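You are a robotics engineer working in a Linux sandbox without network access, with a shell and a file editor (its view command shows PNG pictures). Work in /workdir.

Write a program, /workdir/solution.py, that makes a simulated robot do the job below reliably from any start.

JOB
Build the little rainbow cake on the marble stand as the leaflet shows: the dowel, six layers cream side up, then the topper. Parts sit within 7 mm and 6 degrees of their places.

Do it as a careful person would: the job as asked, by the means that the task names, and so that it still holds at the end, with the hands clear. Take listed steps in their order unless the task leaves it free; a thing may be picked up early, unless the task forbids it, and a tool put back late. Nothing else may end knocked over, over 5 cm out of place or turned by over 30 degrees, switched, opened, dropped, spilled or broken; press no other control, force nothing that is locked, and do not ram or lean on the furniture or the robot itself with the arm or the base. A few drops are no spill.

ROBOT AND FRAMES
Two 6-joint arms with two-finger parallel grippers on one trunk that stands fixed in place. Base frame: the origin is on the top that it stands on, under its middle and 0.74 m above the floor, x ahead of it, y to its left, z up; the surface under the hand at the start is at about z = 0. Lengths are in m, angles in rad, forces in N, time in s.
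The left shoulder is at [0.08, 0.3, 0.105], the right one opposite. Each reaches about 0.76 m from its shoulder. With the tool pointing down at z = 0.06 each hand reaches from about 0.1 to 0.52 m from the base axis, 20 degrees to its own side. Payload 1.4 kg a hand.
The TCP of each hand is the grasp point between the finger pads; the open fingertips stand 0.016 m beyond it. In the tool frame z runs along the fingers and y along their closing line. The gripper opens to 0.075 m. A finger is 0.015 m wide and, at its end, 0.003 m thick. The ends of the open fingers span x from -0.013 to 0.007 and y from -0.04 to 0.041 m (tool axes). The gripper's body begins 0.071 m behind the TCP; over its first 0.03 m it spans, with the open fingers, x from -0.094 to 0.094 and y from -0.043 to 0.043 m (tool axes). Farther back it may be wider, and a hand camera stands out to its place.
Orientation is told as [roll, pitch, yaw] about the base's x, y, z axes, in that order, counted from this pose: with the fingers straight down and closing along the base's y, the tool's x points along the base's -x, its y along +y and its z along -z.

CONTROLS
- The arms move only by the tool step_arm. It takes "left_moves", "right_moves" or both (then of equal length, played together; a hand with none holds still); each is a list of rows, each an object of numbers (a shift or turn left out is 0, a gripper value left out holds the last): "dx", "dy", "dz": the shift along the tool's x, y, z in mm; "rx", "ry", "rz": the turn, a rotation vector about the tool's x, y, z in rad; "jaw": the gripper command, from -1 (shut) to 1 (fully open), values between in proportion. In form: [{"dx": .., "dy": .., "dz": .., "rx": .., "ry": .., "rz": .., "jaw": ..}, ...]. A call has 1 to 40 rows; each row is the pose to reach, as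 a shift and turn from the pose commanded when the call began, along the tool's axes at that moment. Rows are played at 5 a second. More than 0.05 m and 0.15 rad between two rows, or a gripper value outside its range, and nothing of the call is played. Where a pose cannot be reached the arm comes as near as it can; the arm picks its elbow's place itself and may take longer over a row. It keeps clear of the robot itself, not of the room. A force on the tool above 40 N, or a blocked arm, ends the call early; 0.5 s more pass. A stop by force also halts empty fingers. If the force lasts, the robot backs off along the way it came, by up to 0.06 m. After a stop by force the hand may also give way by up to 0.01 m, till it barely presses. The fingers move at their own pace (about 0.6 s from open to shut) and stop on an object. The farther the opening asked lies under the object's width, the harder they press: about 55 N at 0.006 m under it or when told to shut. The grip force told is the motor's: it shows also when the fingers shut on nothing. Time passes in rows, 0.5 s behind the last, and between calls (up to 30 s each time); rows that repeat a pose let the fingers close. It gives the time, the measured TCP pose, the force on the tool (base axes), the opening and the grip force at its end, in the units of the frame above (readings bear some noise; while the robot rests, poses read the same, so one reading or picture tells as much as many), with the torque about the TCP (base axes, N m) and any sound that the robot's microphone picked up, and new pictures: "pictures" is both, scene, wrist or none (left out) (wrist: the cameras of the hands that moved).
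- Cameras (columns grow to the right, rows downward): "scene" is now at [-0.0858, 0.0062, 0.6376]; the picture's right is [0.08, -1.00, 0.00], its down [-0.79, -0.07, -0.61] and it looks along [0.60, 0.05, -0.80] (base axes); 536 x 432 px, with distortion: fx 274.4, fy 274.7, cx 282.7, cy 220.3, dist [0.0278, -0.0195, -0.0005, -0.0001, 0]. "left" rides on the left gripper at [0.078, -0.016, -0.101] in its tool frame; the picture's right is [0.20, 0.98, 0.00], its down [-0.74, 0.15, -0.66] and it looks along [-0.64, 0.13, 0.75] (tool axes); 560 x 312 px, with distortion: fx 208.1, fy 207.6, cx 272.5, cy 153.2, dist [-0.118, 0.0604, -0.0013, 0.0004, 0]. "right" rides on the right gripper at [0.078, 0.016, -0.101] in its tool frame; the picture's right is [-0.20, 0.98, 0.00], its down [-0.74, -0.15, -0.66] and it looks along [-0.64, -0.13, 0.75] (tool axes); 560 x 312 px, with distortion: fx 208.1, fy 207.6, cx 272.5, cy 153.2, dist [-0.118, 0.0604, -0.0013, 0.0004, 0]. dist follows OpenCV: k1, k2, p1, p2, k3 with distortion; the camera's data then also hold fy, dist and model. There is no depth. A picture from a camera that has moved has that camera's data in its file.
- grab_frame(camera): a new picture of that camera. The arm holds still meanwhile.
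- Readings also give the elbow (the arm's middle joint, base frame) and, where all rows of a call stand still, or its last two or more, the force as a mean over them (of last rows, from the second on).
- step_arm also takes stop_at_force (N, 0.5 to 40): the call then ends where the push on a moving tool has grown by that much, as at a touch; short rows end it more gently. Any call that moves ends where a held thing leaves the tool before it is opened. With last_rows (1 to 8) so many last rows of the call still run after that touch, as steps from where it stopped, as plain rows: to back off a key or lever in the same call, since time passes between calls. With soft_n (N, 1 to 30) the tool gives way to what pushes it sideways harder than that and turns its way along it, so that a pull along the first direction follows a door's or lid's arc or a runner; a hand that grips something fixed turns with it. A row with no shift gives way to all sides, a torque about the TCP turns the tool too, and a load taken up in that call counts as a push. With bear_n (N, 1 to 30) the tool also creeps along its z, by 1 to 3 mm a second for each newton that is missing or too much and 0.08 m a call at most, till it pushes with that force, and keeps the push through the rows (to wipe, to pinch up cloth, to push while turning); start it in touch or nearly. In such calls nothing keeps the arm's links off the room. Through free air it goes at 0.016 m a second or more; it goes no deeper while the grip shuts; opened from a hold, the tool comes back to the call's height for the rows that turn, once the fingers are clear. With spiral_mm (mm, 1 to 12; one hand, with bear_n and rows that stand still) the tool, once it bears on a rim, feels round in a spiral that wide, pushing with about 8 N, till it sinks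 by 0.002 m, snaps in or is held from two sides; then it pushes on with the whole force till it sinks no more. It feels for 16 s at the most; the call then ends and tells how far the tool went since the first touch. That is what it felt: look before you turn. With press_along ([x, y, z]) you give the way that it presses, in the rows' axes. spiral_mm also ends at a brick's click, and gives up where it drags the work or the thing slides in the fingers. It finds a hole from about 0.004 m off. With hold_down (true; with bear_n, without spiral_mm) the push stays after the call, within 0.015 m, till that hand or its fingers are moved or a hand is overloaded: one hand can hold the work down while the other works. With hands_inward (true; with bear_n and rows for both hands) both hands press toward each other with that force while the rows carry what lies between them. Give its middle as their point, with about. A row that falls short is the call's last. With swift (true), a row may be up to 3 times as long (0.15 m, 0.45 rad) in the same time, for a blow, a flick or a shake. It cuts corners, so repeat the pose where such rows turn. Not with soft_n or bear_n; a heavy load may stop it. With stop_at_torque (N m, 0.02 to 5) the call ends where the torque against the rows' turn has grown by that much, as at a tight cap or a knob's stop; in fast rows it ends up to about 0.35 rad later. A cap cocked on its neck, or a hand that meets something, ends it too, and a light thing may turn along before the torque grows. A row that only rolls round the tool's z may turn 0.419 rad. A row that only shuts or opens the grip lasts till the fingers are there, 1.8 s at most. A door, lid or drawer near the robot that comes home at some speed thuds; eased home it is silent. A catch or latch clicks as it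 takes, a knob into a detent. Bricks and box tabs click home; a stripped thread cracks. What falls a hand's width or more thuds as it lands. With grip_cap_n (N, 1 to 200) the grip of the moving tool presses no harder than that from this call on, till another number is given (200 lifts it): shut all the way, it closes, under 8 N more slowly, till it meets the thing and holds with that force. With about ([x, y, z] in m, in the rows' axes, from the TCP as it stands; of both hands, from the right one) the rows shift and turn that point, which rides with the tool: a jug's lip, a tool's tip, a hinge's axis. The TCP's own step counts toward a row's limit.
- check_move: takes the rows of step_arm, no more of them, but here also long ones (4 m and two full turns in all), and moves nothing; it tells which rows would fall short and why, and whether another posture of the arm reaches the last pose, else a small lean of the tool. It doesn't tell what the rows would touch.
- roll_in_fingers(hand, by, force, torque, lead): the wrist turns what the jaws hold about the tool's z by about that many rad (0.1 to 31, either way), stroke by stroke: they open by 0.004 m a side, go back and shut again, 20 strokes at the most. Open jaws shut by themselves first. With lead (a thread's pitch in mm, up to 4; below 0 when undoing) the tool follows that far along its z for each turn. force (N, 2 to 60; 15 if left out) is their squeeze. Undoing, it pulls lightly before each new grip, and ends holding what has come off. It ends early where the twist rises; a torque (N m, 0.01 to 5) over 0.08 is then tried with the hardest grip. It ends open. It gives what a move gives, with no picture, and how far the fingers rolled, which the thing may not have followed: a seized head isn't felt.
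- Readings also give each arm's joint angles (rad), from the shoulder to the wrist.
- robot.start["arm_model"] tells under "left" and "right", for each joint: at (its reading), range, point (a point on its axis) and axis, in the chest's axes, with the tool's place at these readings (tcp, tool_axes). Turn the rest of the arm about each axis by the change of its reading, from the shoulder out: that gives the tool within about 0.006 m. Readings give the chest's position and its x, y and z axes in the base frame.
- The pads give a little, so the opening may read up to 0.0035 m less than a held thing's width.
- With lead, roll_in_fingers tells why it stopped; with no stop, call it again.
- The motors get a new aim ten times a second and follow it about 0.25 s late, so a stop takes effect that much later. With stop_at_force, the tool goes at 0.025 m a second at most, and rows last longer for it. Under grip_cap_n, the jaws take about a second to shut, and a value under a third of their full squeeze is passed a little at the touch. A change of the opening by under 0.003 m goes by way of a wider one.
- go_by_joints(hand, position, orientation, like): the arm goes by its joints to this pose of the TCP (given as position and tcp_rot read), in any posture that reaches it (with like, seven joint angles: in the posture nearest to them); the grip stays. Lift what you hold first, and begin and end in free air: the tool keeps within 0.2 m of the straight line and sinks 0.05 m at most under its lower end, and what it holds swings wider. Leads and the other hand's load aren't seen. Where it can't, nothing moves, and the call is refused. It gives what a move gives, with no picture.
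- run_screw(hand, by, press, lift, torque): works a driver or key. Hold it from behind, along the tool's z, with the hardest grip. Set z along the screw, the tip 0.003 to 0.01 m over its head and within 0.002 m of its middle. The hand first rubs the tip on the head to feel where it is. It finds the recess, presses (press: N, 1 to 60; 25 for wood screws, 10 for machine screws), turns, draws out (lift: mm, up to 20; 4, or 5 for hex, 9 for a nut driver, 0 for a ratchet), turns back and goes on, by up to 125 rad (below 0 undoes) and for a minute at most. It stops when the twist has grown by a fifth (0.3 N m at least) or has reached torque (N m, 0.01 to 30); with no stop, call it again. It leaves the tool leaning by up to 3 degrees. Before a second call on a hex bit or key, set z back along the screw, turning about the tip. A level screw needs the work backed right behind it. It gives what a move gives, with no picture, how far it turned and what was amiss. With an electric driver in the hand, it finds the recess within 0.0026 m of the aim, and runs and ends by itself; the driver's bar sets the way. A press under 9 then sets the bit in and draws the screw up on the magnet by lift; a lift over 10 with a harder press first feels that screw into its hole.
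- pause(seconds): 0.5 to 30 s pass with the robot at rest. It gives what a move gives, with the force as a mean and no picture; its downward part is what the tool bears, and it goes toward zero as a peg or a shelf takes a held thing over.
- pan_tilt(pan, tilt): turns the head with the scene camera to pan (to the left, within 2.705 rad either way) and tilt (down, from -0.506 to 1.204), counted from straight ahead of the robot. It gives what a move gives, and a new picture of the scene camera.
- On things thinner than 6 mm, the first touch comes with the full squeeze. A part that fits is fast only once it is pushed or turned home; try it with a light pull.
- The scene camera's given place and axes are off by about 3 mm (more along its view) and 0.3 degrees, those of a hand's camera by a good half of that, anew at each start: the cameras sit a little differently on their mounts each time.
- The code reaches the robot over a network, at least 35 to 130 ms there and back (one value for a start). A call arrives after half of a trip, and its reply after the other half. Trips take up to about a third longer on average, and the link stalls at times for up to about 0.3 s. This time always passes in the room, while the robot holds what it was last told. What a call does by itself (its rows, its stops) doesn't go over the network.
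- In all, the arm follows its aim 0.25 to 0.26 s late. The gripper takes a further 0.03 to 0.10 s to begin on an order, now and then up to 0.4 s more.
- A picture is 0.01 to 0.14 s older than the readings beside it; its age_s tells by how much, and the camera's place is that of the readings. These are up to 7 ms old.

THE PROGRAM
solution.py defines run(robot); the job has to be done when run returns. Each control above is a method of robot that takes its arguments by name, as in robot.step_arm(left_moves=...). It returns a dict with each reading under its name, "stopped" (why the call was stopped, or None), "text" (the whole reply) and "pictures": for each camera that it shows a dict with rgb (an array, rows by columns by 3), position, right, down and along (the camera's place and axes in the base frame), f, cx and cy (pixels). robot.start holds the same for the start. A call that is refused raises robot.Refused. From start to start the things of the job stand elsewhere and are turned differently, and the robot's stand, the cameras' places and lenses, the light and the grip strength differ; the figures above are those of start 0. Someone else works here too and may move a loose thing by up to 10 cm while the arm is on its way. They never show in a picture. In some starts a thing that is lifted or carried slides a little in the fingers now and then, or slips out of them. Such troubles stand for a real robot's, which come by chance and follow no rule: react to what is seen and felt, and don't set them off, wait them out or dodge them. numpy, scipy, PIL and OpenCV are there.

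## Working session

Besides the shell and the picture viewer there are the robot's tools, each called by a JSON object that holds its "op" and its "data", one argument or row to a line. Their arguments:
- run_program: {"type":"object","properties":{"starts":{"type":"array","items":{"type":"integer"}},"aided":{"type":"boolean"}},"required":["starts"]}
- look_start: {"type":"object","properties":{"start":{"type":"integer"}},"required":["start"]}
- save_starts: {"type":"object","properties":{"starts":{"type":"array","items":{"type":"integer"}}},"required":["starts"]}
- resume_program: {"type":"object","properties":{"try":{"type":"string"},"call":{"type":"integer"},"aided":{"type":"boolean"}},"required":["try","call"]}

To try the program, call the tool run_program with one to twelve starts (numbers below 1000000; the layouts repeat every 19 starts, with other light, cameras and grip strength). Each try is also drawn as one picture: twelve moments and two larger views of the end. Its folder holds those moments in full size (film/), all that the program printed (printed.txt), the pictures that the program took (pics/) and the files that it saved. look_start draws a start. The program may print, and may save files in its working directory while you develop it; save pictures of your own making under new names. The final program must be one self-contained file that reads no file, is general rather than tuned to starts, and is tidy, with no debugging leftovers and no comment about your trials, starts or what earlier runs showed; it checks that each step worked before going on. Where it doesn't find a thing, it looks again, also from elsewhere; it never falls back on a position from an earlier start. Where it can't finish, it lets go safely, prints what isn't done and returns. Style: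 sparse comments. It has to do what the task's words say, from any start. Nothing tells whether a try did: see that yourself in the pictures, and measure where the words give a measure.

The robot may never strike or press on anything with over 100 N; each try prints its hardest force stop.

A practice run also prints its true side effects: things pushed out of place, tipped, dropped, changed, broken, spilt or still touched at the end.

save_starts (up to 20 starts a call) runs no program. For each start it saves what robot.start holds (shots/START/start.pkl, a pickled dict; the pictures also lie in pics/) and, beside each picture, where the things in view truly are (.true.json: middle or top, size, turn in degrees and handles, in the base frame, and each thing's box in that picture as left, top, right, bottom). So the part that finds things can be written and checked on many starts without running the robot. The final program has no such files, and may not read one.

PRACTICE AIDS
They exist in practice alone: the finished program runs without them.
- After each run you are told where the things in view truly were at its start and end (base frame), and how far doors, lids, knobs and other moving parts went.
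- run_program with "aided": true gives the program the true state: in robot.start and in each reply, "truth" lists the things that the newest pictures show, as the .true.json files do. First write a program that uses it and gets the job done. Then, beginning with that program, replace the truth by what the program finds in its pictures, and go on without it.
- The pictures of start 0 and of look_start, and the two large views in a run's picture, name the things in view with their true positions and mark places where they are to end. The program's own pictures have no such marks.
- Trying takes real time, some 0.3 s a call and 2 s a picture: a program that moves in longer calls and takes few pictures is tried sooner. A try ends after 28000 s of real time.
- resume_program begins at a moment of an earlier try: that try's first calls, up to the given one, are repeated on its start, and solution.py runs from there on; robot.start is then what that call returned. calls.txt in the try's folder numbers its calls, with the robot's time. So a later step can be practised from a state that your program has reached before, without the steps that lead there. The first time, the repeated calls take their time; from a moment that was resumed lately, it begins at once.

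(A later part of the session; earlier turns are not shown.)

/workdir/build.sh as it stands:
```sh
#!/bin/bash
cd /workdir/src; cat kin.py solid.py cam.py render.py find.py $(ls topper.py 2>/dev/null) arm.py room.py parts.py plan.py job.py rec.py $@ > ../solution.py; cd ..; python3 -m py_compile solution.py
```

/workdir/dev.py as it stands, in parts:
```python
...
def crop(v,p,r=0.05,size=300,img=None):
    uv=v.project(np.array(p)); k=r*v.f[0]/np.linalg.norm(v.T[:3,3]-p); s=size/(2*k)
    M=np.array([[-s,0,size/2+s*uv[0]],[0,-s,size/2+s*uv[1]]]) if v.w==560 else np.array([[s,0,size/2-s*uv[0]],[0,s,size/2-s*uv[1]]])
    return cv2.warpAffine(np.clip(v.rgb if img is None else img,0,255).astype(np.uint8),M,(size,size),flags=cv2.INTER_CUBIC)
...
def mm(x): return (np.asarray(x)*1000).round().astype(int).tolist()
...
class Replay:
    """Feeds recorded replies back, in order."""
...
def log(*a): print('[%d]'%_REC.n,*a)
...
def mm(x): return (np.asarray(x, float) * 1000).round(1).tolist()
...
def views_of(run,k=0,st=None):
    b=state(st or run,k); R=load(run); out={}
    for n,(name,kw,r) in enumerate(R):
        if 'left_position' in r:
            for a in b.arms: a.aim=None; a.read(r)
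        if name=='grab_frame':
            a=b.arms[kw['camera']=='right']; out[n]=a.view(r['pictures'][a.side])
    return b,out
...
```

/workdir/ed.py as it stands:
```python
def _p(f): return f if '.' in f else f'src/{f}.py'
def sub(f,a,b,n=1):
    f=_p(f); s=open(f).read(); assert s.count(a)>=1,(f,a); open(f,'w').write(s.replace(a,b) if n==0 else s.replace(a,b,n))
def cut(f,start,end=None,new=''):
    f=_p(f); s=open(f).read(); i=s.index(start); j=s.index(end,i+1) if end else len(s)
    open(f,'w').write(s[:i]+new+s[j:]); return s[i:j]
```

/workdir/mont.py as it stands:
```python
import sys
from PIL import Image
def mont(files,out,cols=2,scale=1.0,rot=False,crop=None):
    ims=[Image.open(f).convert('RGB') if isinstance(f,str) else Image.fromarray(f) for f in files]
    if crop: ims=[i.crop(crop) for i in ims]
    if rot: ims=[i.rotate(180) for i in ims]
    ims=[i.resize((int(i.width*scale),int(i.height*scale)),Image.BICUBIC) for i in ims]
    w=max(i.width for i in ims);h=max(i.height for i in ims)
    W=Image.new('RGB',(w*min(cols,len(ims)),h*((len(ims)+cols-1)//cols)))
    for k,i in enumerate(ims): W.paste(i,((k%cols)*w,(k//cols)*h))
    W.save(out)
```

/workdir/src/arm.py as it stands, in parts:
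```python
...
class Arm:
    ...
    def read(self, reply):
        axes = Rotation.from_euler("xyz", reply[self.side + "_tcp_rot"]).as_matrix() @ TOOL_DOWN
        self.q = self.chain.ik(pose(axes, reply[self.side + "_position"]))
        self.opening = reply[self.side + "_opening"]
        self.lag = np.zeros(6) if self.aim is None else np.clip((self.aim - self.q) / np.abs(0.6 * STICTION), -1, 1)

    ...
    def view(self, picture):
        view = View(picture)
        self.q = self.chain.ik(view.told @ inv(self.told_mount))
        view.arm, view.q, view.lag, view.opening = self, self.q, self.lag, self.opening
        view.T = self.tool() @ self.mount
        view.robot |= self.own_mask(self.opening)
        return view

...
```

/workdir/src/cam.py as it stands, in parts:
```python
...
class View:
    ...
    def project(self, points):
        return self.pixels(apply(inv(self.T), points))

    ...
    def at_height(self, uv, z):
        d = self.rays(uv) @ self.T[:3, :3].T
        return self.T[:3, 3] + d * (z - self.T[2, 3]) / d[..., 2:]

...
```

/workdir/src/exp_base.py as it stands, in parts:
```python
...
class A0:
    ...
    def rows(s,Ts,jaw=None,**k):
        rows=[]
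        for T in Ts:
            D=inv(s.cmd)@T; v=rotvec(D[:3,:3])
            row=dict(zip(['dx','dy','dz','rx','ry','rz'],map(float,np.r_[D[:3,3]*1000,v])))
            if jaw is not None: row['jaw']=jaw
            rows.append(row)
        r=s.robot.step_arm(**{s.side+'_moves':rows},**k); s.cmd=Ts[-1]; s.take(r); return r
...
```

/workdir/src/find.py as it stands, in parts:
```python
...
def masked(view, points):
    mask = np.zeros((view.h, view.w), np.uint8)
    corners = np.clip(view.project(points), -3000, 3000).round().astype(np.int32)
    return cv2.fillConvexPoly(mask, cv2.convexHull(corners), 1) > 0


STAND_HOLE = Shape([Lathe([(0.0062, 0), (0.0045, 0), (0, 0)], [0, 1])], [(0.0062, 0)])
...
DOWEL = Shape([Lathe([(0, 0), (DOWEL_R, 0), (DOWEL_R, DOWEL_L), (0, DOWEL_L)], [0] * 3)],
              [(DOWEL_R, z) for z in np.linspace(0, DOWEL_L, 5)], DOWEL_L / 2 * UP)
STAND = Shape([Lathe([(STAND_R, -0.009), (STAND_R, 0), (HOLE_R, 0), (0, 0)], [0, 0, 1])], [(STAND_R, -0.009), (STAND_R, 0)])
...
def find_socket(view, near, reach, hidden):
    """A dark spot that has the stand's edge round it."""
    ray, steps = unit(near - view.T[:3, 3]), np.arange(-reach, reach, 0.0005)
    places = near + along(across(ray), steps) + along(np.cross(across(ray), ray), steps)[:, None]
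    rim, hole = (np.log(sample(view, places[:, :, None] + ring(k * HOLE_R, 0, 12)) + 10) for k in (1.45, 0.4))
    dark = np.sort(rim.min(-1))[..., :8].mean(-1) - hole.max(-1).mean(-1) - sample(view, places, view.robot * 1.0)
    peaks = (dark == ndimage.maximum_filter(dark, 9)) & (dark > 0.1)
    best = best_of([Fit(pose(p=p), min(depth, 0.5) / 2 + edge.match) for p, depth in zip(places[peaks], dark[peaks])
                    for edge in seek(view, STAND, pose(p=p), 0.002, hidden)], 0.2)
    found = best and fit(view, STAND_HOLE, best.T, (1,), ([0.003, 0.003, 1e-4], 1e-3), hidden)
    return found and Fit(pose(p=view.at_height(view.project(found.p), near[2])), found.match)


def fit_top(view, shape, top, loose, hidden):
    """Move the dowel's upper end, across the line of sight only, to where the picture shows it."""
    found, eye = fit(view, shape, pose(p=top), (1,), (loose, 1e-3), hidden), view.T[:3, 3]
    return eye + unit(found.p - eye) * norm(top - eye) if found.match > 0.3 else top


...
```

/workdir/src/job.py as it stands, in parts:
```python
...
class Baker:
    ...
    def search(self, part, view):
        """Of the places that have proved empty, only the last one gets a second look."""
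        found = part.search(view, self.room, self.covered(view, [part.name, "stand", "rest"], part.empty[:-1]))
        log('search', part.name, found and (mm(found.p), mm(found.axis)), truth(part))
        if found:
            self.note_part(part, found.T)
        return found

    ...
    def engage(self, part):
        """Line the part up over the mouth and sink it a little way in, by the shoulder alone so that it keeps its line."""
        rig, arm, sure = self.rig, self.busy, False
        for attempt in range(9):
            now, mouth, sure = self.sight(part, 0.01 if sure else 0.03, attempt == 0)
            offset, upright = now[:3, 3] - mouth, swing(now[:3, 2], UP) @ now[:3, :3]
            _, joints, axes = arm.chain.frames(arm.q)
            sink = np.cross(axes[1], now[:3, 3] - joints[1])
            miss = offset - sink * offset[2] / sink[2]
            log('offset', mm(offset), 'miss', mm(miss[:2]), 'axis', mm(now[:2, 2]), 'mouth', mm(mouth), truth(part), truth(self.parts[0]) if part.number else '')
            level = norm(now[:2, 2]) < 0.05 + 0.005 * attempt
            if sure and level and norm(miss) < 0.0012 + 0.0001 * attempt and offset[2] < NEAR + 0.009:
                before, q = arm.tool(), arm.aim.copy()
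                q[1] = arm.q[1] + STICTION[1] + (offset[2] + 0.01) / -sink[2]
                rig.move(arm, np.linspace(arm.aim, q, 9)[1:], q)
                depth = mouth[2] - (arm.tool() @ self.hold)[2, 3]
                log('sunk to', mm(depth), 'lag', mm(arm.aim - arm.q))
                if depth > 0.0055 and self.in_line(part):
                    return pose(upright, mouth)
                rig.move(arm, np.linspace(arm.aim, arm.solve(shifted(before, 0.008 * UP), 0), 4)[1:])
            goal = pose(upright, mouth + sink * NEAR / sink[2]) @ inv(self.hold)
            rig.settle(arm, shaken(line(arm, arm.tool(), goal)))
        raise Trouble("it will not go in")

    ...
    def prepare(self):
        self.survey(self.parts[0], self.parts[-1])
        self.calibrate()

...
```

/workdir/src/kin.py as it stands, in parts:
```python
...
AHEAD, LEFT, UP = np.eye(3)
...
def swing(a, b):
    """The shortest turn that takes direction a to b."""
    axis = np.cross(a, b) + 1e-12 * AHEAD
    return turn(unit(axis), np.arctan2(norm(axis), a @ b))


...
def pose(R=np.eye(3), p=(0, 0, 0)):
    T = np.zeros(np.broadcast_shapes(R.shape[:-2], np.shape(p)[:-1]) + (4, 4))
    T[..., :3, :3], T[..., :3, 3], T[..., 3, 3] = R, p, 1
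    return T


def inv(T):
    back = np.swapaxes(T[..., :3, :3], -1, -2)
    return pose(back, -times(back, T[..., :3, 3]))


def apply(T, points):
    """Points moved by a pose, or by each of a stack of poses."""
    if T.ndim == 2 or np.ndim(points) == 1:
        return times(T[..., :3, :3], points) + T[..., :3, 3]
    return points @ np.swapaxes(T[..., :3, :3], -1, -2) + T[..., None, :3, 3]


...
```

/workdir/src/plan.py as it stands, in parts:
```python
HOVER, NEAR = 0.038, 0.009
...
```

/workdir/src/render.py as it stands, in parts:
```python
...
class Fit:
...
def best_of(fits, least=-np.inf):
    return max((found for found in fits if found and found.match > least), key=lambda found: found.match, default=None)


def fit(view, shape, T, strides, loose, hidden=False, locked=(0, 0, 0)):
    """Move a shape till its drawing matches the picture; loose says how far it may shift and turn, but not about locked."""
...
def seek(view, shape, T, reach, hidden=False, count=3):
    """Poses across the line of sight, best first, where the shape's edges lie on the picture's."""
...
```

```bash
cd /workdir && sed -n 12,62p runs/038_start150/log.txt | grep -v resid | cut -c1-190; echo; grep -A200 "choose topper" runs/038_start162/log.txt | grep "offset\|pin\|sunk" | tail -28| cut -c1-200
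```

```text
[6 5s] search topper ([499.0, -135.6, 8.1], [-374.6, -0.0, 927.2]) ('TRUE', [496, -132, 27], 28, 100.0)
[15 21s] choose dowel right 0.01 lean 0.58 width [38.0, 10.0] q [ 0.2058  0.149   1.8933  0.5623  1.5529 -0.102 ]
[17 33s] spot [-0.0, -0.0, 0.0] ([450.2, -216.7, 14.5], [0.6, -4.0, 1000.0], np.float32(1.0)) was [448.7, -221.9, 14.5] ('TRUE', [443, -214, 74], 0, -90.0)
[17 33s] choose dowel right -0.69 lean 0.58 width [38.0, 10.0] q [ 0.2191  0.1584  1.8829  0.5631  1.5603 -0.0907]
[19 41s] at grasp [456.0, -216.0, 14.5] [0.3, -2.0, 1000.0] 1.29 off [-3.0, 0.6, 4.1] lag [1.2, 0.4, -4.1, 2.5, 0.7, 0.5] ('TRUE', [443, -214, 74], 0, -90.0)
[21 47s] at grasp [456.6, -215.9, 14.5] [-0.0, -0.0, 1000.0] 1.24 off [-2.3, 0.4, -1.2] lag [-0.5, -1.4, -12.2, 7.6, -0.7, 1.0] ('TRUE', [443, -214, 74], 0, -90.0)
[22 48s] opening 8.7 ('TRUE', [443, -215, 74], 1, -90.0)
[23 50s] seat cost 0.0 layover inf
[23 50s] viewpoint left 777 [0.2, 0.24, 0.36, 0.5, 0.3] room 38.5 cos 0.34
[26 56s]    right held [361.1, -59.4, 76.3] [25.8, 9.0, 999.6] 0.35 mouth [370.2, -51.2, 42.0] [0.0, 0.0, 1000.0] 0.94
[27 56s]    left held [355.2, -66.7, 76.6] [43.3, 30.8, 998.6] 0.18 mouth [379.6, -69.4, 42.0] [0.0, 0.0, 1000.0] 0.96
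[27 56s] offset [-9.6, -8.5, 35.8] miss [-11.8, -10.2] axis [34.9, 21.7] mouth [370.7, -50.9, 41.3] ('TRUE', [352, -60, 135], 2, -66.0) 
[29 62s]    right held [370.2, -50.8, 51.2] [1.4, -2.5, 1000.0] 0.31 mouth [372.6, -48.2, 41.3] [0.0, 0.0, 1000.0] 0.94
[30 62s]    left held [377.2, -71.6, 52.0] [6.3, 3.8, 1000.0] 0.46 mouth [397.8, -87.2, 42.0] [0.0, 0.0, 1000.0] 0.0
[30 62s] offset [0.0, -1.0, 1.2] miss [-0.1, -1.1] axis [2.3, 3.4] mouth [370.2, -49.8, 44.0] ('TRUE', [358, -54, 108], 1, -66.0) 
[31 64s] sunk to 5.5 lag [-1.4, 31.1, -1.9, -3.3, -1.3, 0.8]
[34 70s]    right held [372.5, -50.9, 51.6] [3.0, -1.9, 1000.0] 0.33 mouth [370.3, -51.2, 44.0] [0.0, 0.0, 1000.0] 0.93
[35 70s]    left held [400.9, -87.4, 49.6] [0.5, -5.0, 1000.0] 0.19 mouth [379.3, -69.9, 42.0] [0.0, 0.0, 1000.0] 0.95
[35 70s] offset [0.4, -0.9, 17.4] miss [-1.2, -2.2] axis [-1.0, 0.0] mouth [372.1, -50.0, 41.9] ('TRUE', [359, -53, 115], 1, -66.0) 
[37 76s]    right held [372.9, -49.9, 50.9] [2.4, -2.6, 1000.0] 0.34 mouth [372.6, -48.7, 41.9] [0.0, 0.0, 1000.0] 0.88
[38 76s]    left held [379.2, -70.9, 51.0] [9.8, 6.8, 999.9] 0.45 mouth [379.3, -70.3, 42.0] [0.0, 0.0, 1000.0] 0.94
[38 76s] offset [0.6, -1.0, 8.7] miss [-0.3, -1.8] axis [5.0, 4.6] mouth [372.3, -48.8, 42.2] ('TRUE', [360, -53, 106], 1, -66.0) 
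[40 80s]    right held [372.9, -51.1, 48.9] [4.4, 0.8, 1000.0] 0.29 mouth [372.9, -49.9, 42.2] [0.0, 0.0, 1000.0] 0.87
[41 80s]    left held [380.1, -72.3, 48.7] [5.6, 2.3, 1000.0] 0.43 mouth [379.5, -70.6, 42.0] [0.0, 0.0, 1000.0] 0.9
[41 80s] offset [0.0, -1.2, 6.9] miss [-0.8, -1.8] axis [2.9, 4.7] mouth [372.8, -49.8, 42.3] ('TRUE', [359, -53, 105], 1, -66.0) 
[43 86s]    right held [373.6, -51.1, 50.6] [2.0, -2.4, 1000.0] 0.3 mouth [372.8, -49.9, 42.3] [0.0, 0.0, 1000.0] 0.85
[44 86s]    left held [380.2, -72.0, 50.3] [3.2, -0.9, 1000.0] 0.44 mouth [379.0, -70.1, 42.0] [0.0, 0.0, 1000.0] 0.94
[44 86s] offset [0.5, -1.3, 8.6] miss [-0.5, -2.1] axis [0.5, 1.5] mouth [373.0, -49.6, 41.9] ('TRUE', [359, -53, 106], 1, -66.0) 
[46 91s]    right held [374.8, -49.8, 51.7] [-2.2, -2.6, 1000.0] 0.27 mouth [372.9, -49.3, 41.9] [0.0, 0.0, 1000.0] 0.9
[47 91s]    left held [380.8, -70.4, 51.8] [-1.0, -1.0, 1000.0] 0.43 mouth [397.8, -82.8, 42.0] [0.0, 0.0, 1000.0] 0.0
[47 91s] offset [0.6, -1.3, 2.5] miss [0.3, -1.5] axis [-2.5, -0.3] mouth [374.1, -48.3, 40.4] ('TRUE', [361, -53, 107], 1, -66.0) 
[48 93s] sunk to 8.8 lag [-0.1, 21.2, -1.7, 1.7, -0.3, -0.7]
[49 93s]    in line right (0.9, 3.3, -9.2, np.float32(0.11))
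[50 93s]    in line left (1.1, -19.2, -9.2, np.float32(0.29))
[51 96s] lowered [0.5, -0.1, -2.3] beyond 5.0
[54 99s] confirm left [-0.3, 1.3, -6.3] ('TRUE', [361, -51, 78], 0, -66.0)
[54 99s] CHECKPOINT
[54 99s] choose purple left 0.68 lean 0.58 width [75.0, 56.0] q [ 1.2616 -0.0792  2.3814  0.2957  1.5852 -0.2955]
[56 103s] spot [-0.7, -0.4, -0.5] ([176.1, -5.0, 7.7], [-254.9, 24.5, 966.7], 0.0) was [172.7, -6.5, 7.0] ('TRUE', [168, -4, 15], 16, 169.0)
[56 103s] choose purple left 0.08 lean 0.58 width [75.0, 56.0] q [ 1.2577 -0.1257  2.4597  0.2057  1.5901 -0.3449]
[58 112s] at grasp [175.9, -6.8, 6.9] [-232.3, -9.9, 972.6] 0.82 off [0.2, 0.0, 3.4] lag [-2.3, 2.3, -0.3, -9.1, 3.0, 0.8] ('TRUE', [168, -4, 15], 16, 169.0)
[60 117s] at grasp [174.5, -7.4, 7.4] [-233.4, -5.8, 972.4] 0.81 off [-0.7, -0.2, 2.3] lag [-2.8, 7.3, 2.6, -21.7, 4.3, 3.8] ('TRUE', [168, -4, 15], 16, 169.0)
[61 119s] opening 54.0 ('TRUE', [168, -4, 16], 16, 169.0)
[62 121s] seat cost 0.45 layover inf

[204 419s]    pin -6.1 0.01 -5.0 9.0
[209 431s]    pin 13.1 0.03 -3.0 10.5
[210 431s]    pin 28.1 0.0 -1.5 21.0
[210 431s] offset [-1.3, 1.6, 37.9] miss [7.1, 14.0] axis [-34.9, -39.2] mouth [183.9, -124.8, 144.2] ('TRUE', [186, -119, 206], 5, -124.0) ('TRUE', [187, -118, 78], 1, -62.0)
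[212 438s]    pin 10.3 0.02 -3.0 8.5
[213 438s]    pin 24.5 0.0 -0.5 18.0
[213 438s] offset [-1.4, -3.6, 9.5] miss [-0.2, -2.0] axis [-11.4, -2.6] mouth [188.1, -119.2, 138.2] ('TRUE', [186, -121, 177], 2, -124.0) ('TRUE', [187, -118, 78], 1, -62.0)
[215 443s]    pin 4.8 0.04 -5.0 6.5
[216 443s]    pin 25.8 0.0 2.0 20.5
[216 443s] offset [-1.4, -2.0, 4.2] miss [-0.9, -1.3] axis [1.9, 4.1] mouth [188.6, -118.8, 139.4] ('TRUE', [186, -119, 174], 1, -124.0) ('TRUE', [187, -118, 78], 1, -62.0)
[218 449s]    pin 14.1 0.02 -1.0 10.5
[219 449s]    pin 25.6 0.0 -0.5 19.0
[219 449s] offset [-0.1, -1.0, 11.9] miss [1.4, 1.3] axis [-6.3, -3.1] mouth [188.2, -118.4, 139.5] ('TRUE', [187, -118, 180], 1, -124.0) ('TRUE', [187, -118, 78], 1, -62.0)
[221 454s]    pin 12.0 -0.01 0.0 11.5
[222 454s]    pin 24.8 0.01 3.0 22.5
[222 454s] offset [-2.4, 0.1, 4.7] miss [-1.8, 0.9] axis [8.9, -12.0] mouth [188.9, -118.3, 139.8] ('TRUE', [186, -118, 177], 1, -124.0) ('TRUE', [187, -118, 78], 1, -62.0)
[224 460s]    pin 14.2 0.0 -1.0 10.0
[225 460s]    pin 24.7 0.0 -1.5 18.0
[225 460s] offset [-0.4, -1.4, 13.8] miss [1.4, 1.3] axis [-2.1, -3.9] mouth [188.6, -119.1, 138.3] ('TRUE', [187, -119, 181], 1, -125.0) ('TRUE', [187, -118, 78], 1, -62.0)
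[227 466s]    pin 8.3 0.0 -3.5 7.5
[228 466s]    pin 24.7 0.0 3.0 21.5
[228 466s] offset [-1.1, -2.5, 3.9] miss [-0.6, -1.9] axis [2.3, 7.6] mouth [187.5, -118.6, 140.2] ('TRUE', [187, -119, 176], 0, -124.0) ('TRUE', [187, -118, 78], 1, -62.0)
[230 471s]    pin 13.9 0.02 -1.0 10.0
[231 471s]    pin 25.0 0.0 -0.5 18.5
[231 471s] offset [-1.4, -2.0, 13.4] miss [0.3, 0.6] axis [-5.7, 8.9] mouth [188.1, -118.0, 139.5] ('TRUE', [186, -118, 181], 0, -125.0) ('TRUE', [187, -118, 78], 1, -62.0)
[232 474s] sunk to 13.2 lag [-4.1, 14.7, -1.5, -9.3, -6.3, -2.6]
[233 474s]    pin -1.0 -0.04 4.5 16.0
[234 474s]    pin 0.8 0.16 1.5 15.0
```

```bash
cd /workdir && tail -n +71 dev.py; cat > t107.py <<'E'
from dev import *
import re
V=views_of('038_start150',0); V=V[1] if isinstance(V,tuple) else V
ims=[]
for n,p in ((30,[397.8,-87.2,42]),(35,[379.3,-69.9,42]),(47,[397.8,-82.8,42])):
    v=V[n]; ims.append(crop(v,np.array([.365,-.055,.045]),0.03,400))
mont(ims,'v/a.png',3,1)
for f in sorted(glob.glob('runs/03[3-9]*/log.txt')):
    name=None
    for l in open(f):
        m=re.search(r'choose (\w+)',l)
        if m: name=m.group(1)
        m=re.search(r'held .* mouth (\[.*?\]) \[.*?\] ([-\d.]+)',l)
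        if m and name=='dowel' and float(m.group(2))<0.7: print(f[5:18],l.strip()[:160])
E
python3 t107.py
```

```text
        if 'left_position' in r:
            for a in b.arms: a.aim=None; a.read(r)
        if name=='grab_frame':
            a=b.arms[kw['camera']=='right']; out[n]=a.view(r['pictures'][a.side])
    return b,out
def scenes(runs=None):
    """(label, picture, truth by name) of all overlook pictures in runs."""
    import os
    cache=pickle.load(open('scenes.pkl','rb')) if os.path.exists('scenes.pkl') else {}
    for d in sorted(glob.glob('runs/*/rec.pkl')):
        run=d.split('/')[1]
        if run in cache: continue
        T={}; cache[run]=[]
        try: R=load(run)
        except Exception: continue
        for n,(name,k,r) in enumerate(R):
            for t in r.get('truth') or []: T[t['name']]=t
            if name=='pan_tilt': cache[run].append((f'{run}:{n}',r['pictures']['scene'],dict(T)))
        pickle.dump(cache,open('scenes.pkl','wb'))
    return [x for run,v in cache.items() for x in v if runs is None or any(r in run for r in runs)]
033_start106/ [21 49s]    right held [249.9, -65.1, 82.9] [-12.6, -15.6, 999.8] 0.28 mouth [242.5, -72.5, 42.0] [0.0, 0.0, 1000.0] 0.0
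033_start110/ [38 82s]    right held [422.7, -51.8, 46.8] [8.9, -17.8, 999.8] 0.28 mouth [420.3, -51.5, 36.9] [0.1, 0.0, 1000.0] 0.63
033_start110/ [41 87s]    right held [423.6, -49.7, 42.5] [8.4, -15.6, 999.8] 0.25 mouth [422.4, -50.7, 35.0] [0.0, -0.0, 1000.0] 0.65
033_start110/ [46 95s]    right held [425.3, -49.3, 43.8] [-1.3, -4.9, 1000.0] 0.29 mouth [423.5, -49.4, 33.5] [0.1, -0.0, 1000.0] 0.68
033_start110/ [51 104s]    right held [424.8, -47.7, 42.1] [2.9, -5.6, 1000.0] 0.26 mouth [425.2, -50.1, 32.5] [0.0, 0.0, 1000.0] 0.61
036_start138/ [28 57s]    left held [328.5, -49.9, 49.7] [-3.8, -0.5, 1000.0] 0.5 mouth [331.1, -79.6, 42.0] [0.0, 0.0, 1000.0] 0.0
036_start138/ [34 68s]    left held [328.2, -50.0, 50.2] [-2.4, -1.6, 1000.0] 0.48 mouth [330.2, -74.5, 42.0] [0.0, 0.0, 1000.0] 0.0
036_start138/ [40 79s]    left held [329.7, -51.0, 50.3] [-3.7, 0.4, 1000.0] 0.45 mouth [332.2, -76.5, 42.0] [0.0, 0.0, 1000.0] 0.0
038_start150/ [30 62s]    left held [377.2, -71.6, 52.0] [6.3, 3.8, 1000.0] 0.46 mouth [397.8, -87.2, 42.0] [0.0, 0.0, 1000.0] 0.0
038_start150/ [47 91s]    left held [380.8, -70.4, 51.8] [-1.0, -1.0, 1000.0] 0.43 mouth [397.8, -82.8, 42.0] [0.0, 0.0, 1000.0] 0.0
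038_start154/ [26 55s]    right held [343.0, 25.0, 89.9] [-3.6, -11.9, 999.9] 0.49 mouth [342.5, 27.5, 42.0] [0.0, 0.0, 1000.0] 0.0
038_start163/ [24 51s]    right held [239.5, -62.5, 85.4] [-8.8, -18.3, 999.8] 0.56 mouth [235.0, -70.0, 42.0] [0.0, 0.0, 1000.0] 0.0
```

View /workdir/v/a.png

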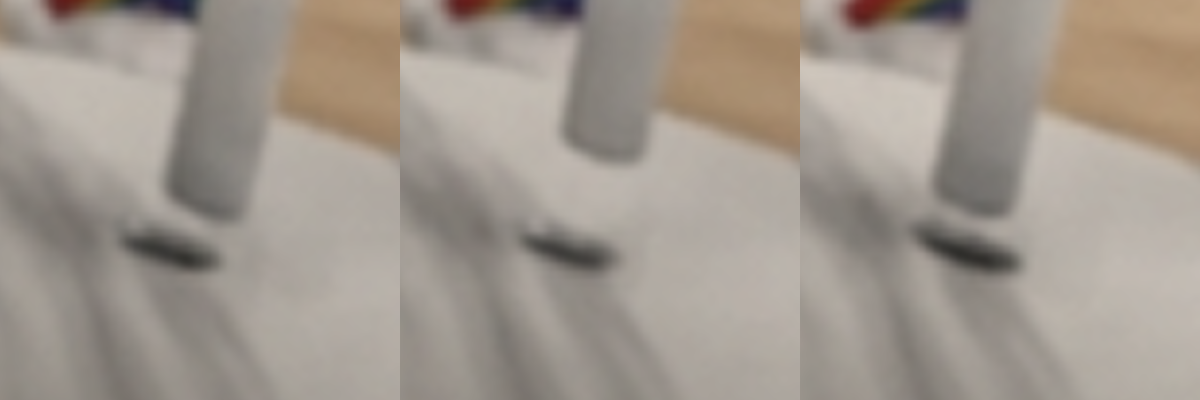

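```bash
cd /workdir && python3 - <<'E'
from ed import *
cut('find','    best = best_of([Fit(pose(p=p), min(depth','\n\ndef fit_top','''    guesses = [Fit(pose(p=p), min(depth, 0.5) / 2 + edge.match) for p, depth in zip(places[peaks], dark[peaks])
               for edge in seek(view, STAND, pose(p=p), 0.002, hidden)]
    for guess in sorted(guesses, key=lambda guess: -guess.match):
        found = guess.match > 0.2 and fit(view, STAND_HOLE, guess.T, (1,), ([0.003, 0.003, 1e-4], 1e-3), hidden)
        if found and found.match > 0.4:
            return Fit(pose(p=view.at_height(view.project(found.p), near[2])), found.match)
''')
sub('job','''            goal = pose(upright, mouth + sink * NEAR / sink[2]) @ inv(self.hold)
''','''            height = offset[2] if NEAR < offset[2] < NEAR + 0.005 else NEAR
            goal = pose(upright, mouth + sink * height / sink[2]) @ inv(self.hold)
''')
E
cat > t108.py <<'E'
from dev import *
import re
def log(*a): pass
bad=0;tot=0
for f in sorted(glob.glob('runs/03[68]*/log.txt')):
    run=f.split('/')[1]; name=None; rows=[]
    for l in open(f):
        m=re.search(r'choose (\w+)',l)
        if m: name=m.group(1)
        m=re.match(r'\[(\d+).* (\w+) held (\[.*?\]) (\[.*?\]).* mouth (\[.*?\]) \[.*?\] ([-\d.]+)',l)
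        if m and name=='dowel': rows.append((int(m.group(1)),m.group(2),*[np.array(eval(m.group(k)))/1000 for k in (3,4,5)],float(m.group(6))))
    if run not in('036_start138','038_start150','036_start133','036_start134'): continue
    rb=Replay(run,16); b=Baker(rb)
    try: b.prepare()
    except Replay.End as e: print('end',e)
    last={}
    for n,side,p,ax,mouth,match in rows:
        a=b.arms[side=='right']; a.aim=None; a.read([r for _,_,r in rb.R[:n] if 'left_position' in r][-1]); v=a.view(rb.R[n][2]['pictures'][side])
        T=pose(swing(UP,ax),p); hidden=ndimage.binary_dilation(masked(v,apply(T,DOWEL.hull)),iterations=3)
        F=find_socket(v,last.get(side,mouth),0.01,hidden)
        if F: last[side]=F.p
        print(run,n,side,mm(mouth),match,'->',F and (mm(F.p),round(F.match,2)))
E
python3 t108.py | awk 'NR>24'
```

```text
036_start133 39 right [294.8, 45.4, 43.2] 0.92 -> ([294.8, 48.0, 42.0], np.float32(0.92))
036_start133 40 left [286.8, 44.6, 42.0] 0.98 -> ([287.6, 44.1, 42.0], np.float32(0.97))
[6] stock ([342.5, 67.5, 4.0], np.float32(0.66)) [588.8, 305.0, 134.5] ([340.0, 67.5, 42.0], np.float32(0.93))
[6] new place of yellow [277.8, -60.8, 8.1]
[6] new place of orange [432.5, 256.4, 8.1]
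[6] new place of red [246.6, 209.9, 8.0]
[6] new place of blue [180.1, -38.7, 6.9]
[6] new place of green [231.0, 315.3, 8.0]
[6] new place of brown [257.6, -202.0, 8.1]
[6] new place of purple [344.0, 312.8, 8.1]
[6] new place of pink [350.8, -200.7, 8.0]
[6] search dowel ([456.8, -104.4, 14.5], [0.0, 0.0, 1000.0]) ('TRUE', [451, -100, 74], 0, -90.0)
[6] topper guess ([486.2, 16.5, 2.2], 279)
[6] search topper ([480.6, 16.4, 8.0], [0.0, 0.0, 1000.0]) ('TRUE', [480, 18, 39], 0, -139.0)
036_start134 24 right [340.3, 67.6, 42.0] 0.93 -> ([346.4, 75.0, 42.0], np.float32(0.95))
036_start134 25 left [350.8, 55.4, 42.0] 0.96 -> ([350.4, 54.1, 42.0], np.float32(0.96))
036_start134 27 right [340.5, 68.4, 41.8] 0.96 -> None
036_start134 28 left [350.9, 55.2, 42.0] 0.97 -> ([350.6, 53.8, 42.0], np.float32(0.97))
036_start134 30 right [339.9, 68.1, 42.5] 0.95 -> None
036_start134 31 left [351.2, 55.3, 42.0] 0.97 -> ([350.8, 53.8, 42.0], np.float32(0.97))
036_start134 33 right [340.1, 67.6, 42.5] 0.98 -> None
036_start134 34 left [351.2, 55.1, 42.0] 0.97 -> ([350.7, 53.6, 42.0], np.float32(0.97))
036_start134 36 right [339.7, 67.9, 42.6] 0.96 -> None
036_start134 37 left [351.5, 55.1, 42.0] 0.97 -> ([351.2, 53.2, 42.0], np.float32(0.97))
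036_start134 39 right [341.0, 66.8, 42.5] 0.94 -> None
036_start134 40 left [351.5, 55.3, 42.0] 0.97 -> ([351.1, 53.3, 42.0], np.float32(0.97))
[6] stock ([330.0, -32.5, 4.0], np.float32(0.54)) [583.8, 162.5, 134.5] ([327.5, -37.5, 42.0], np.float32(0.95))
[6] new place of yellow [149.2, -91.8, 2.7]
[6] new place of orange [481.2, -131.7, 8.2]
[6] new place of blue [199.3, 44.5, 7.9]
[6] new place of red [339.6, 107.0, 8.0]
[6] new place of purple [248.1, 238.1, 8.1]
[6] new place of green [407.0, 210.7, 8.2]
[6] new place of brown [240.1, -307.1, 8.1]
[6] new place of pink [334.8, -308.4, 8.1]
[6] search dowel ([440.3, -211.6, 14.5], [0.0, 0.0, 1000.0]) ('TRUE', [432, -206, 74], 0, -91.0)
[6] topper guess ([378.3, -347.4, 55.8], 124)
[6] search topper ([386.8, -354.1, 45.1], [414.5, -718.0, -559.2]) ('TRUE', [392, -370, 28], 124, 11.0)
036_start138 24 right [327.2, -34.4, 42.0] 0.96 -> ([331.0, -32.2, 42.0], np.float32(0.96))
036_start138 25 left [329.0, -50.3, 42.0] 0.94 -> ([330.5, -51.6, 42.0], np.float32(0.95))
036_start138 27 right [328.5, -34.1, 42.8] 0.97 -> None
036_start138 28 left [331.1, -79.6, 42.0] 0.0 -> ([331.0, -52.6, 42.0], np.float32(0.96))
036_start138 30 right [325.4, -36.3, 45.4] 0.95 -> ([330.8, -32.5, 42.0], np.float32(0.97))
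036_start138 31 left [329.2, -50.7, 42.0] 0.96 -> ([330.8, -51.8, 42.0], np.float32(0.96))
036_start138 33 right [328.4, -35.4, 43.5] 0.95 -> ([332.5, -32.8, 42.0], np.float32(0.97))
036_start138 34 left [330.2, -74.5, 42.0] 0.0 -> ([330.4, -52.5, 42.0], np.float32(0.95))
036_start138 36 right [326.6, -35.9, 44.9] 0.95 -> ([331.9, -32.3, 42.0], np.float32(0.98))
036_start138 37 left [328.5, -51.2, 42.0] 0.97 -> ([330.0, -52.0, 42.0], np.float32(0.97))
036_start138 39 right [327.6, -34.7, 43.8] 0.97 -> ([331.9, -31.7, 42.0], np.float32(0.97))
036_start138 40 left [332.2, -76.5, 42.0] 0.0 -> ([330.4, -52.2, 42.0], np.float32(0.97))
[6] stock ([335.0, -57.5, 4.0], np.float32(0.46)) [586.3, 257.5, 134.5] ([362.5, -57.5, 42.0], np.float32(0.85))
[6] new place of orange [239.1, 176.5, 8.1]
[6] new place of yellow [186.3, -128.1, 8.1]
[6] new place of blue [266.9, -226.4, 8.2]
[6] new place of red [336.5, 135.0, 8.1]
[6] new place of green [437.4, 208.2, 8.0]
[6] new place of purple [172.7, -6.5, 7.0]
[6] new place of brown [251.0, -320.1, 8.3]
[6] new place of pink [344.6, -321.4, 8.1]
[6] search dowel ([448.7, -221.9, 14.5], [0.0, 0.0, 1000.0]) ('TRUE', [443, -214, 74], 0, -90.0)
[6] topper guess ([508.8, -137.9, -2.0], 243)
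[6] search topper ([499.0, -135.6, 8.1], [-374.6, -0.0, 927.2]) ('TRUE', [496, -132, 27], 28, 100.0)
038_start150 26 right [370.2, -51.2, 42.0] 0.94 -> ([370.9, -50.7, 42.0], np.float32(0.94))
038_start150 27 left [379.6, -69.4, 42.0] 0.96 -> ([381.1, -70.2, 42.0], np.float32(0.96))
038_start150 29 right [372.6, -48.2, 41.3] 0.94 -> ([372.7, -49.0, 42.0], np.float32(0.95))
038_start150 30 left [397.8, -87.2, 42.0] 0.0 -> ([381.6, -70.9, 42.0], np.float32(0.96))
038_start150 34 right [370.3, -51.2, 44.0] 0.93 -> ([372.1, -49.9, 42.0], np.float32(0.94))
038_start150 35 left [379.3, -69.9, 42.0] 0.95 -> ([381.3, -70.6, 42.0], np.float32(0.95))
038_start150 37 right [372.6, -48.7, 41.9] 0.88 -> ([373.0, -48.8, 42.0], np.float32(0.93))
038_start150 38 left [379.3, -70.3, 42.0] 0.94 -> ([381.7, -71.0, 42.0], np.float32(0.95))
038_start150 40 right [372.9, -49.9, 42.2] 0.87 -> ([373.3, -49.4, 42.0], np.float32(0.87))
038_start150 41 left [379.5, -70.6, 42.0] 0.9 -> ([381.6, -71.1, 42.0], np.float32(0.91))
038_start150 43 right [372.8, -49.9, 42.3] 0.85 -> ([373.3, -49.4, 42.0], np.float32(0.86))
038_start150 44 left [379.0, -70.1, 42.0] 0.94 -> ([381.7, -70.9, 42.0], np.float32(0.94))
038_start150 46 right [372.9, -49.3, 41.9] 0.9 -> ([373.0, -49.2, 42.0], np.float32(0.9))
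038_start150 47 left [397.8, -82.8, 42.0] 0.0 -> ([381.6, -70.6, 42.0], np.float32(0.96))
```

```bash
cd /workdir && cat src/exp_drop.py; grep -l "left the\|leaves the tool\|slipped" runs/*/log.txt runs/*/printed.txt 2>/dev/null | head -20; grep -h "NOTE" runs/0[0-3]*/log.txt | sed 's/^\[[^]]*\] //' | cut -c1-110 | sed 's/[0-9.]\+/N/g' | sort | uniq -c | sort -rn | head -12
```

```text
_MAXT = 14
_play, _init, _pick = Rig.play, Baker.__init__, Baker.pick
_S = {}
def _new_init(self, robot):
    _init(self, robot)
    rng = np.random.default_rng(int(abs(robot.start['left_position'][2] * 1e4 + robot.start['right_position'][2] * 1e7)))
    which = [0] * (rng.random() < 0.5) + list(rng.choice(np.arange(1, 7), 3, False)) + [7] * (rng.random() < 0.8)
    _S.update(b=self, count=0, drops={int(k): (1 + (rng.random() < 0.8), rng.random()) for k in which})
    log('DROPS', _S['drops'])
def _new_pick(self, part, planner):
    _S['count'] = 0
    _pick(self, part, planner)
def _new_play(self, paths, opening=None):
    b = _S['b']
    if b.hold is not None and b.busy in paths and b.placed in _S['drops'] and opening is None:
        _S['count'] += 1
        when, share = _S['drops'][b.placed]
        if _S['count'] == when:
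            del _S['drops'][b.placed]
            arm, path = b.busy, paths[b.busy]
            k = len(path) - 1 if when == 1 else 1 + int(share * (len(path) - 1))
            _play(self, {arm: path[:k]})
            log('DROP', b.placed, mm((arm.tool() @ b.hold)[:3, 3]))
            _play(self, {arm: np.take(path, range(k, k + 3), 0, mode='clip')}, min(b.width + 0.03, WIDE))
            _play(self, {arm: np.array([arm.aim] * 4)})
            _play(self, {arm: np.array([arm.aim] * 2)}, 0)
            raise Trouble('test drop')
    _play(self, paths, opening)
Rig.play, Baker.__init__, Baker.pick = _new_play, _new_init, _new_pick
runs/025_start26/log.txt
runs/029_start44/log.txt
runs/025_start26/printed.txt
runs/029_start44/printed.txt
    149 NOTE step_arm None ['stops so far: N, the hardest at N N']
     15 NOTE step_arm None ['right hand out of reach, approached as far as the arm can: row N (row N: the arm would me
     14 NOTE step_arm None ["left hand out of reach, approached as far as the arm can: row N (row N: the arm would mee
      4 NOTE step_arm None ['heard: thud']
      4 NOTE pan_tilt None ['stops so far: N, the hardest at N N']
      3 NOTE step_arm stopped in row N (left hand): the force on the tool passed its limit at N N (the readings are 
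      3 NOTE step_arm None ['left hand out of reach, approached as far as the arm can: row N (row N: the arm would mee
      3 NOTE go_by_joints None ['stops so far: N, the hardest at N N']
      1 NOTE step_arm stopped in row N (right hand): the held thing left the tool; the commanded pose is now the meas
      1 NOTE step_arm stopped in row N (left hand): the held thing left the tool; the commanded pose is now the measur
      1 NOTE step_arm None ['right hand out of reach, approached as far as the arm can: row N (row N: the arm would 
      1 NOTE step_arm None ['left hand out of reach, approached as far as the arm can: row N (row N: the arm would m
```

```bash
cd /workdir && ./build.sh exp_drop.py && ls runs | wc -l
```

```text
156
```

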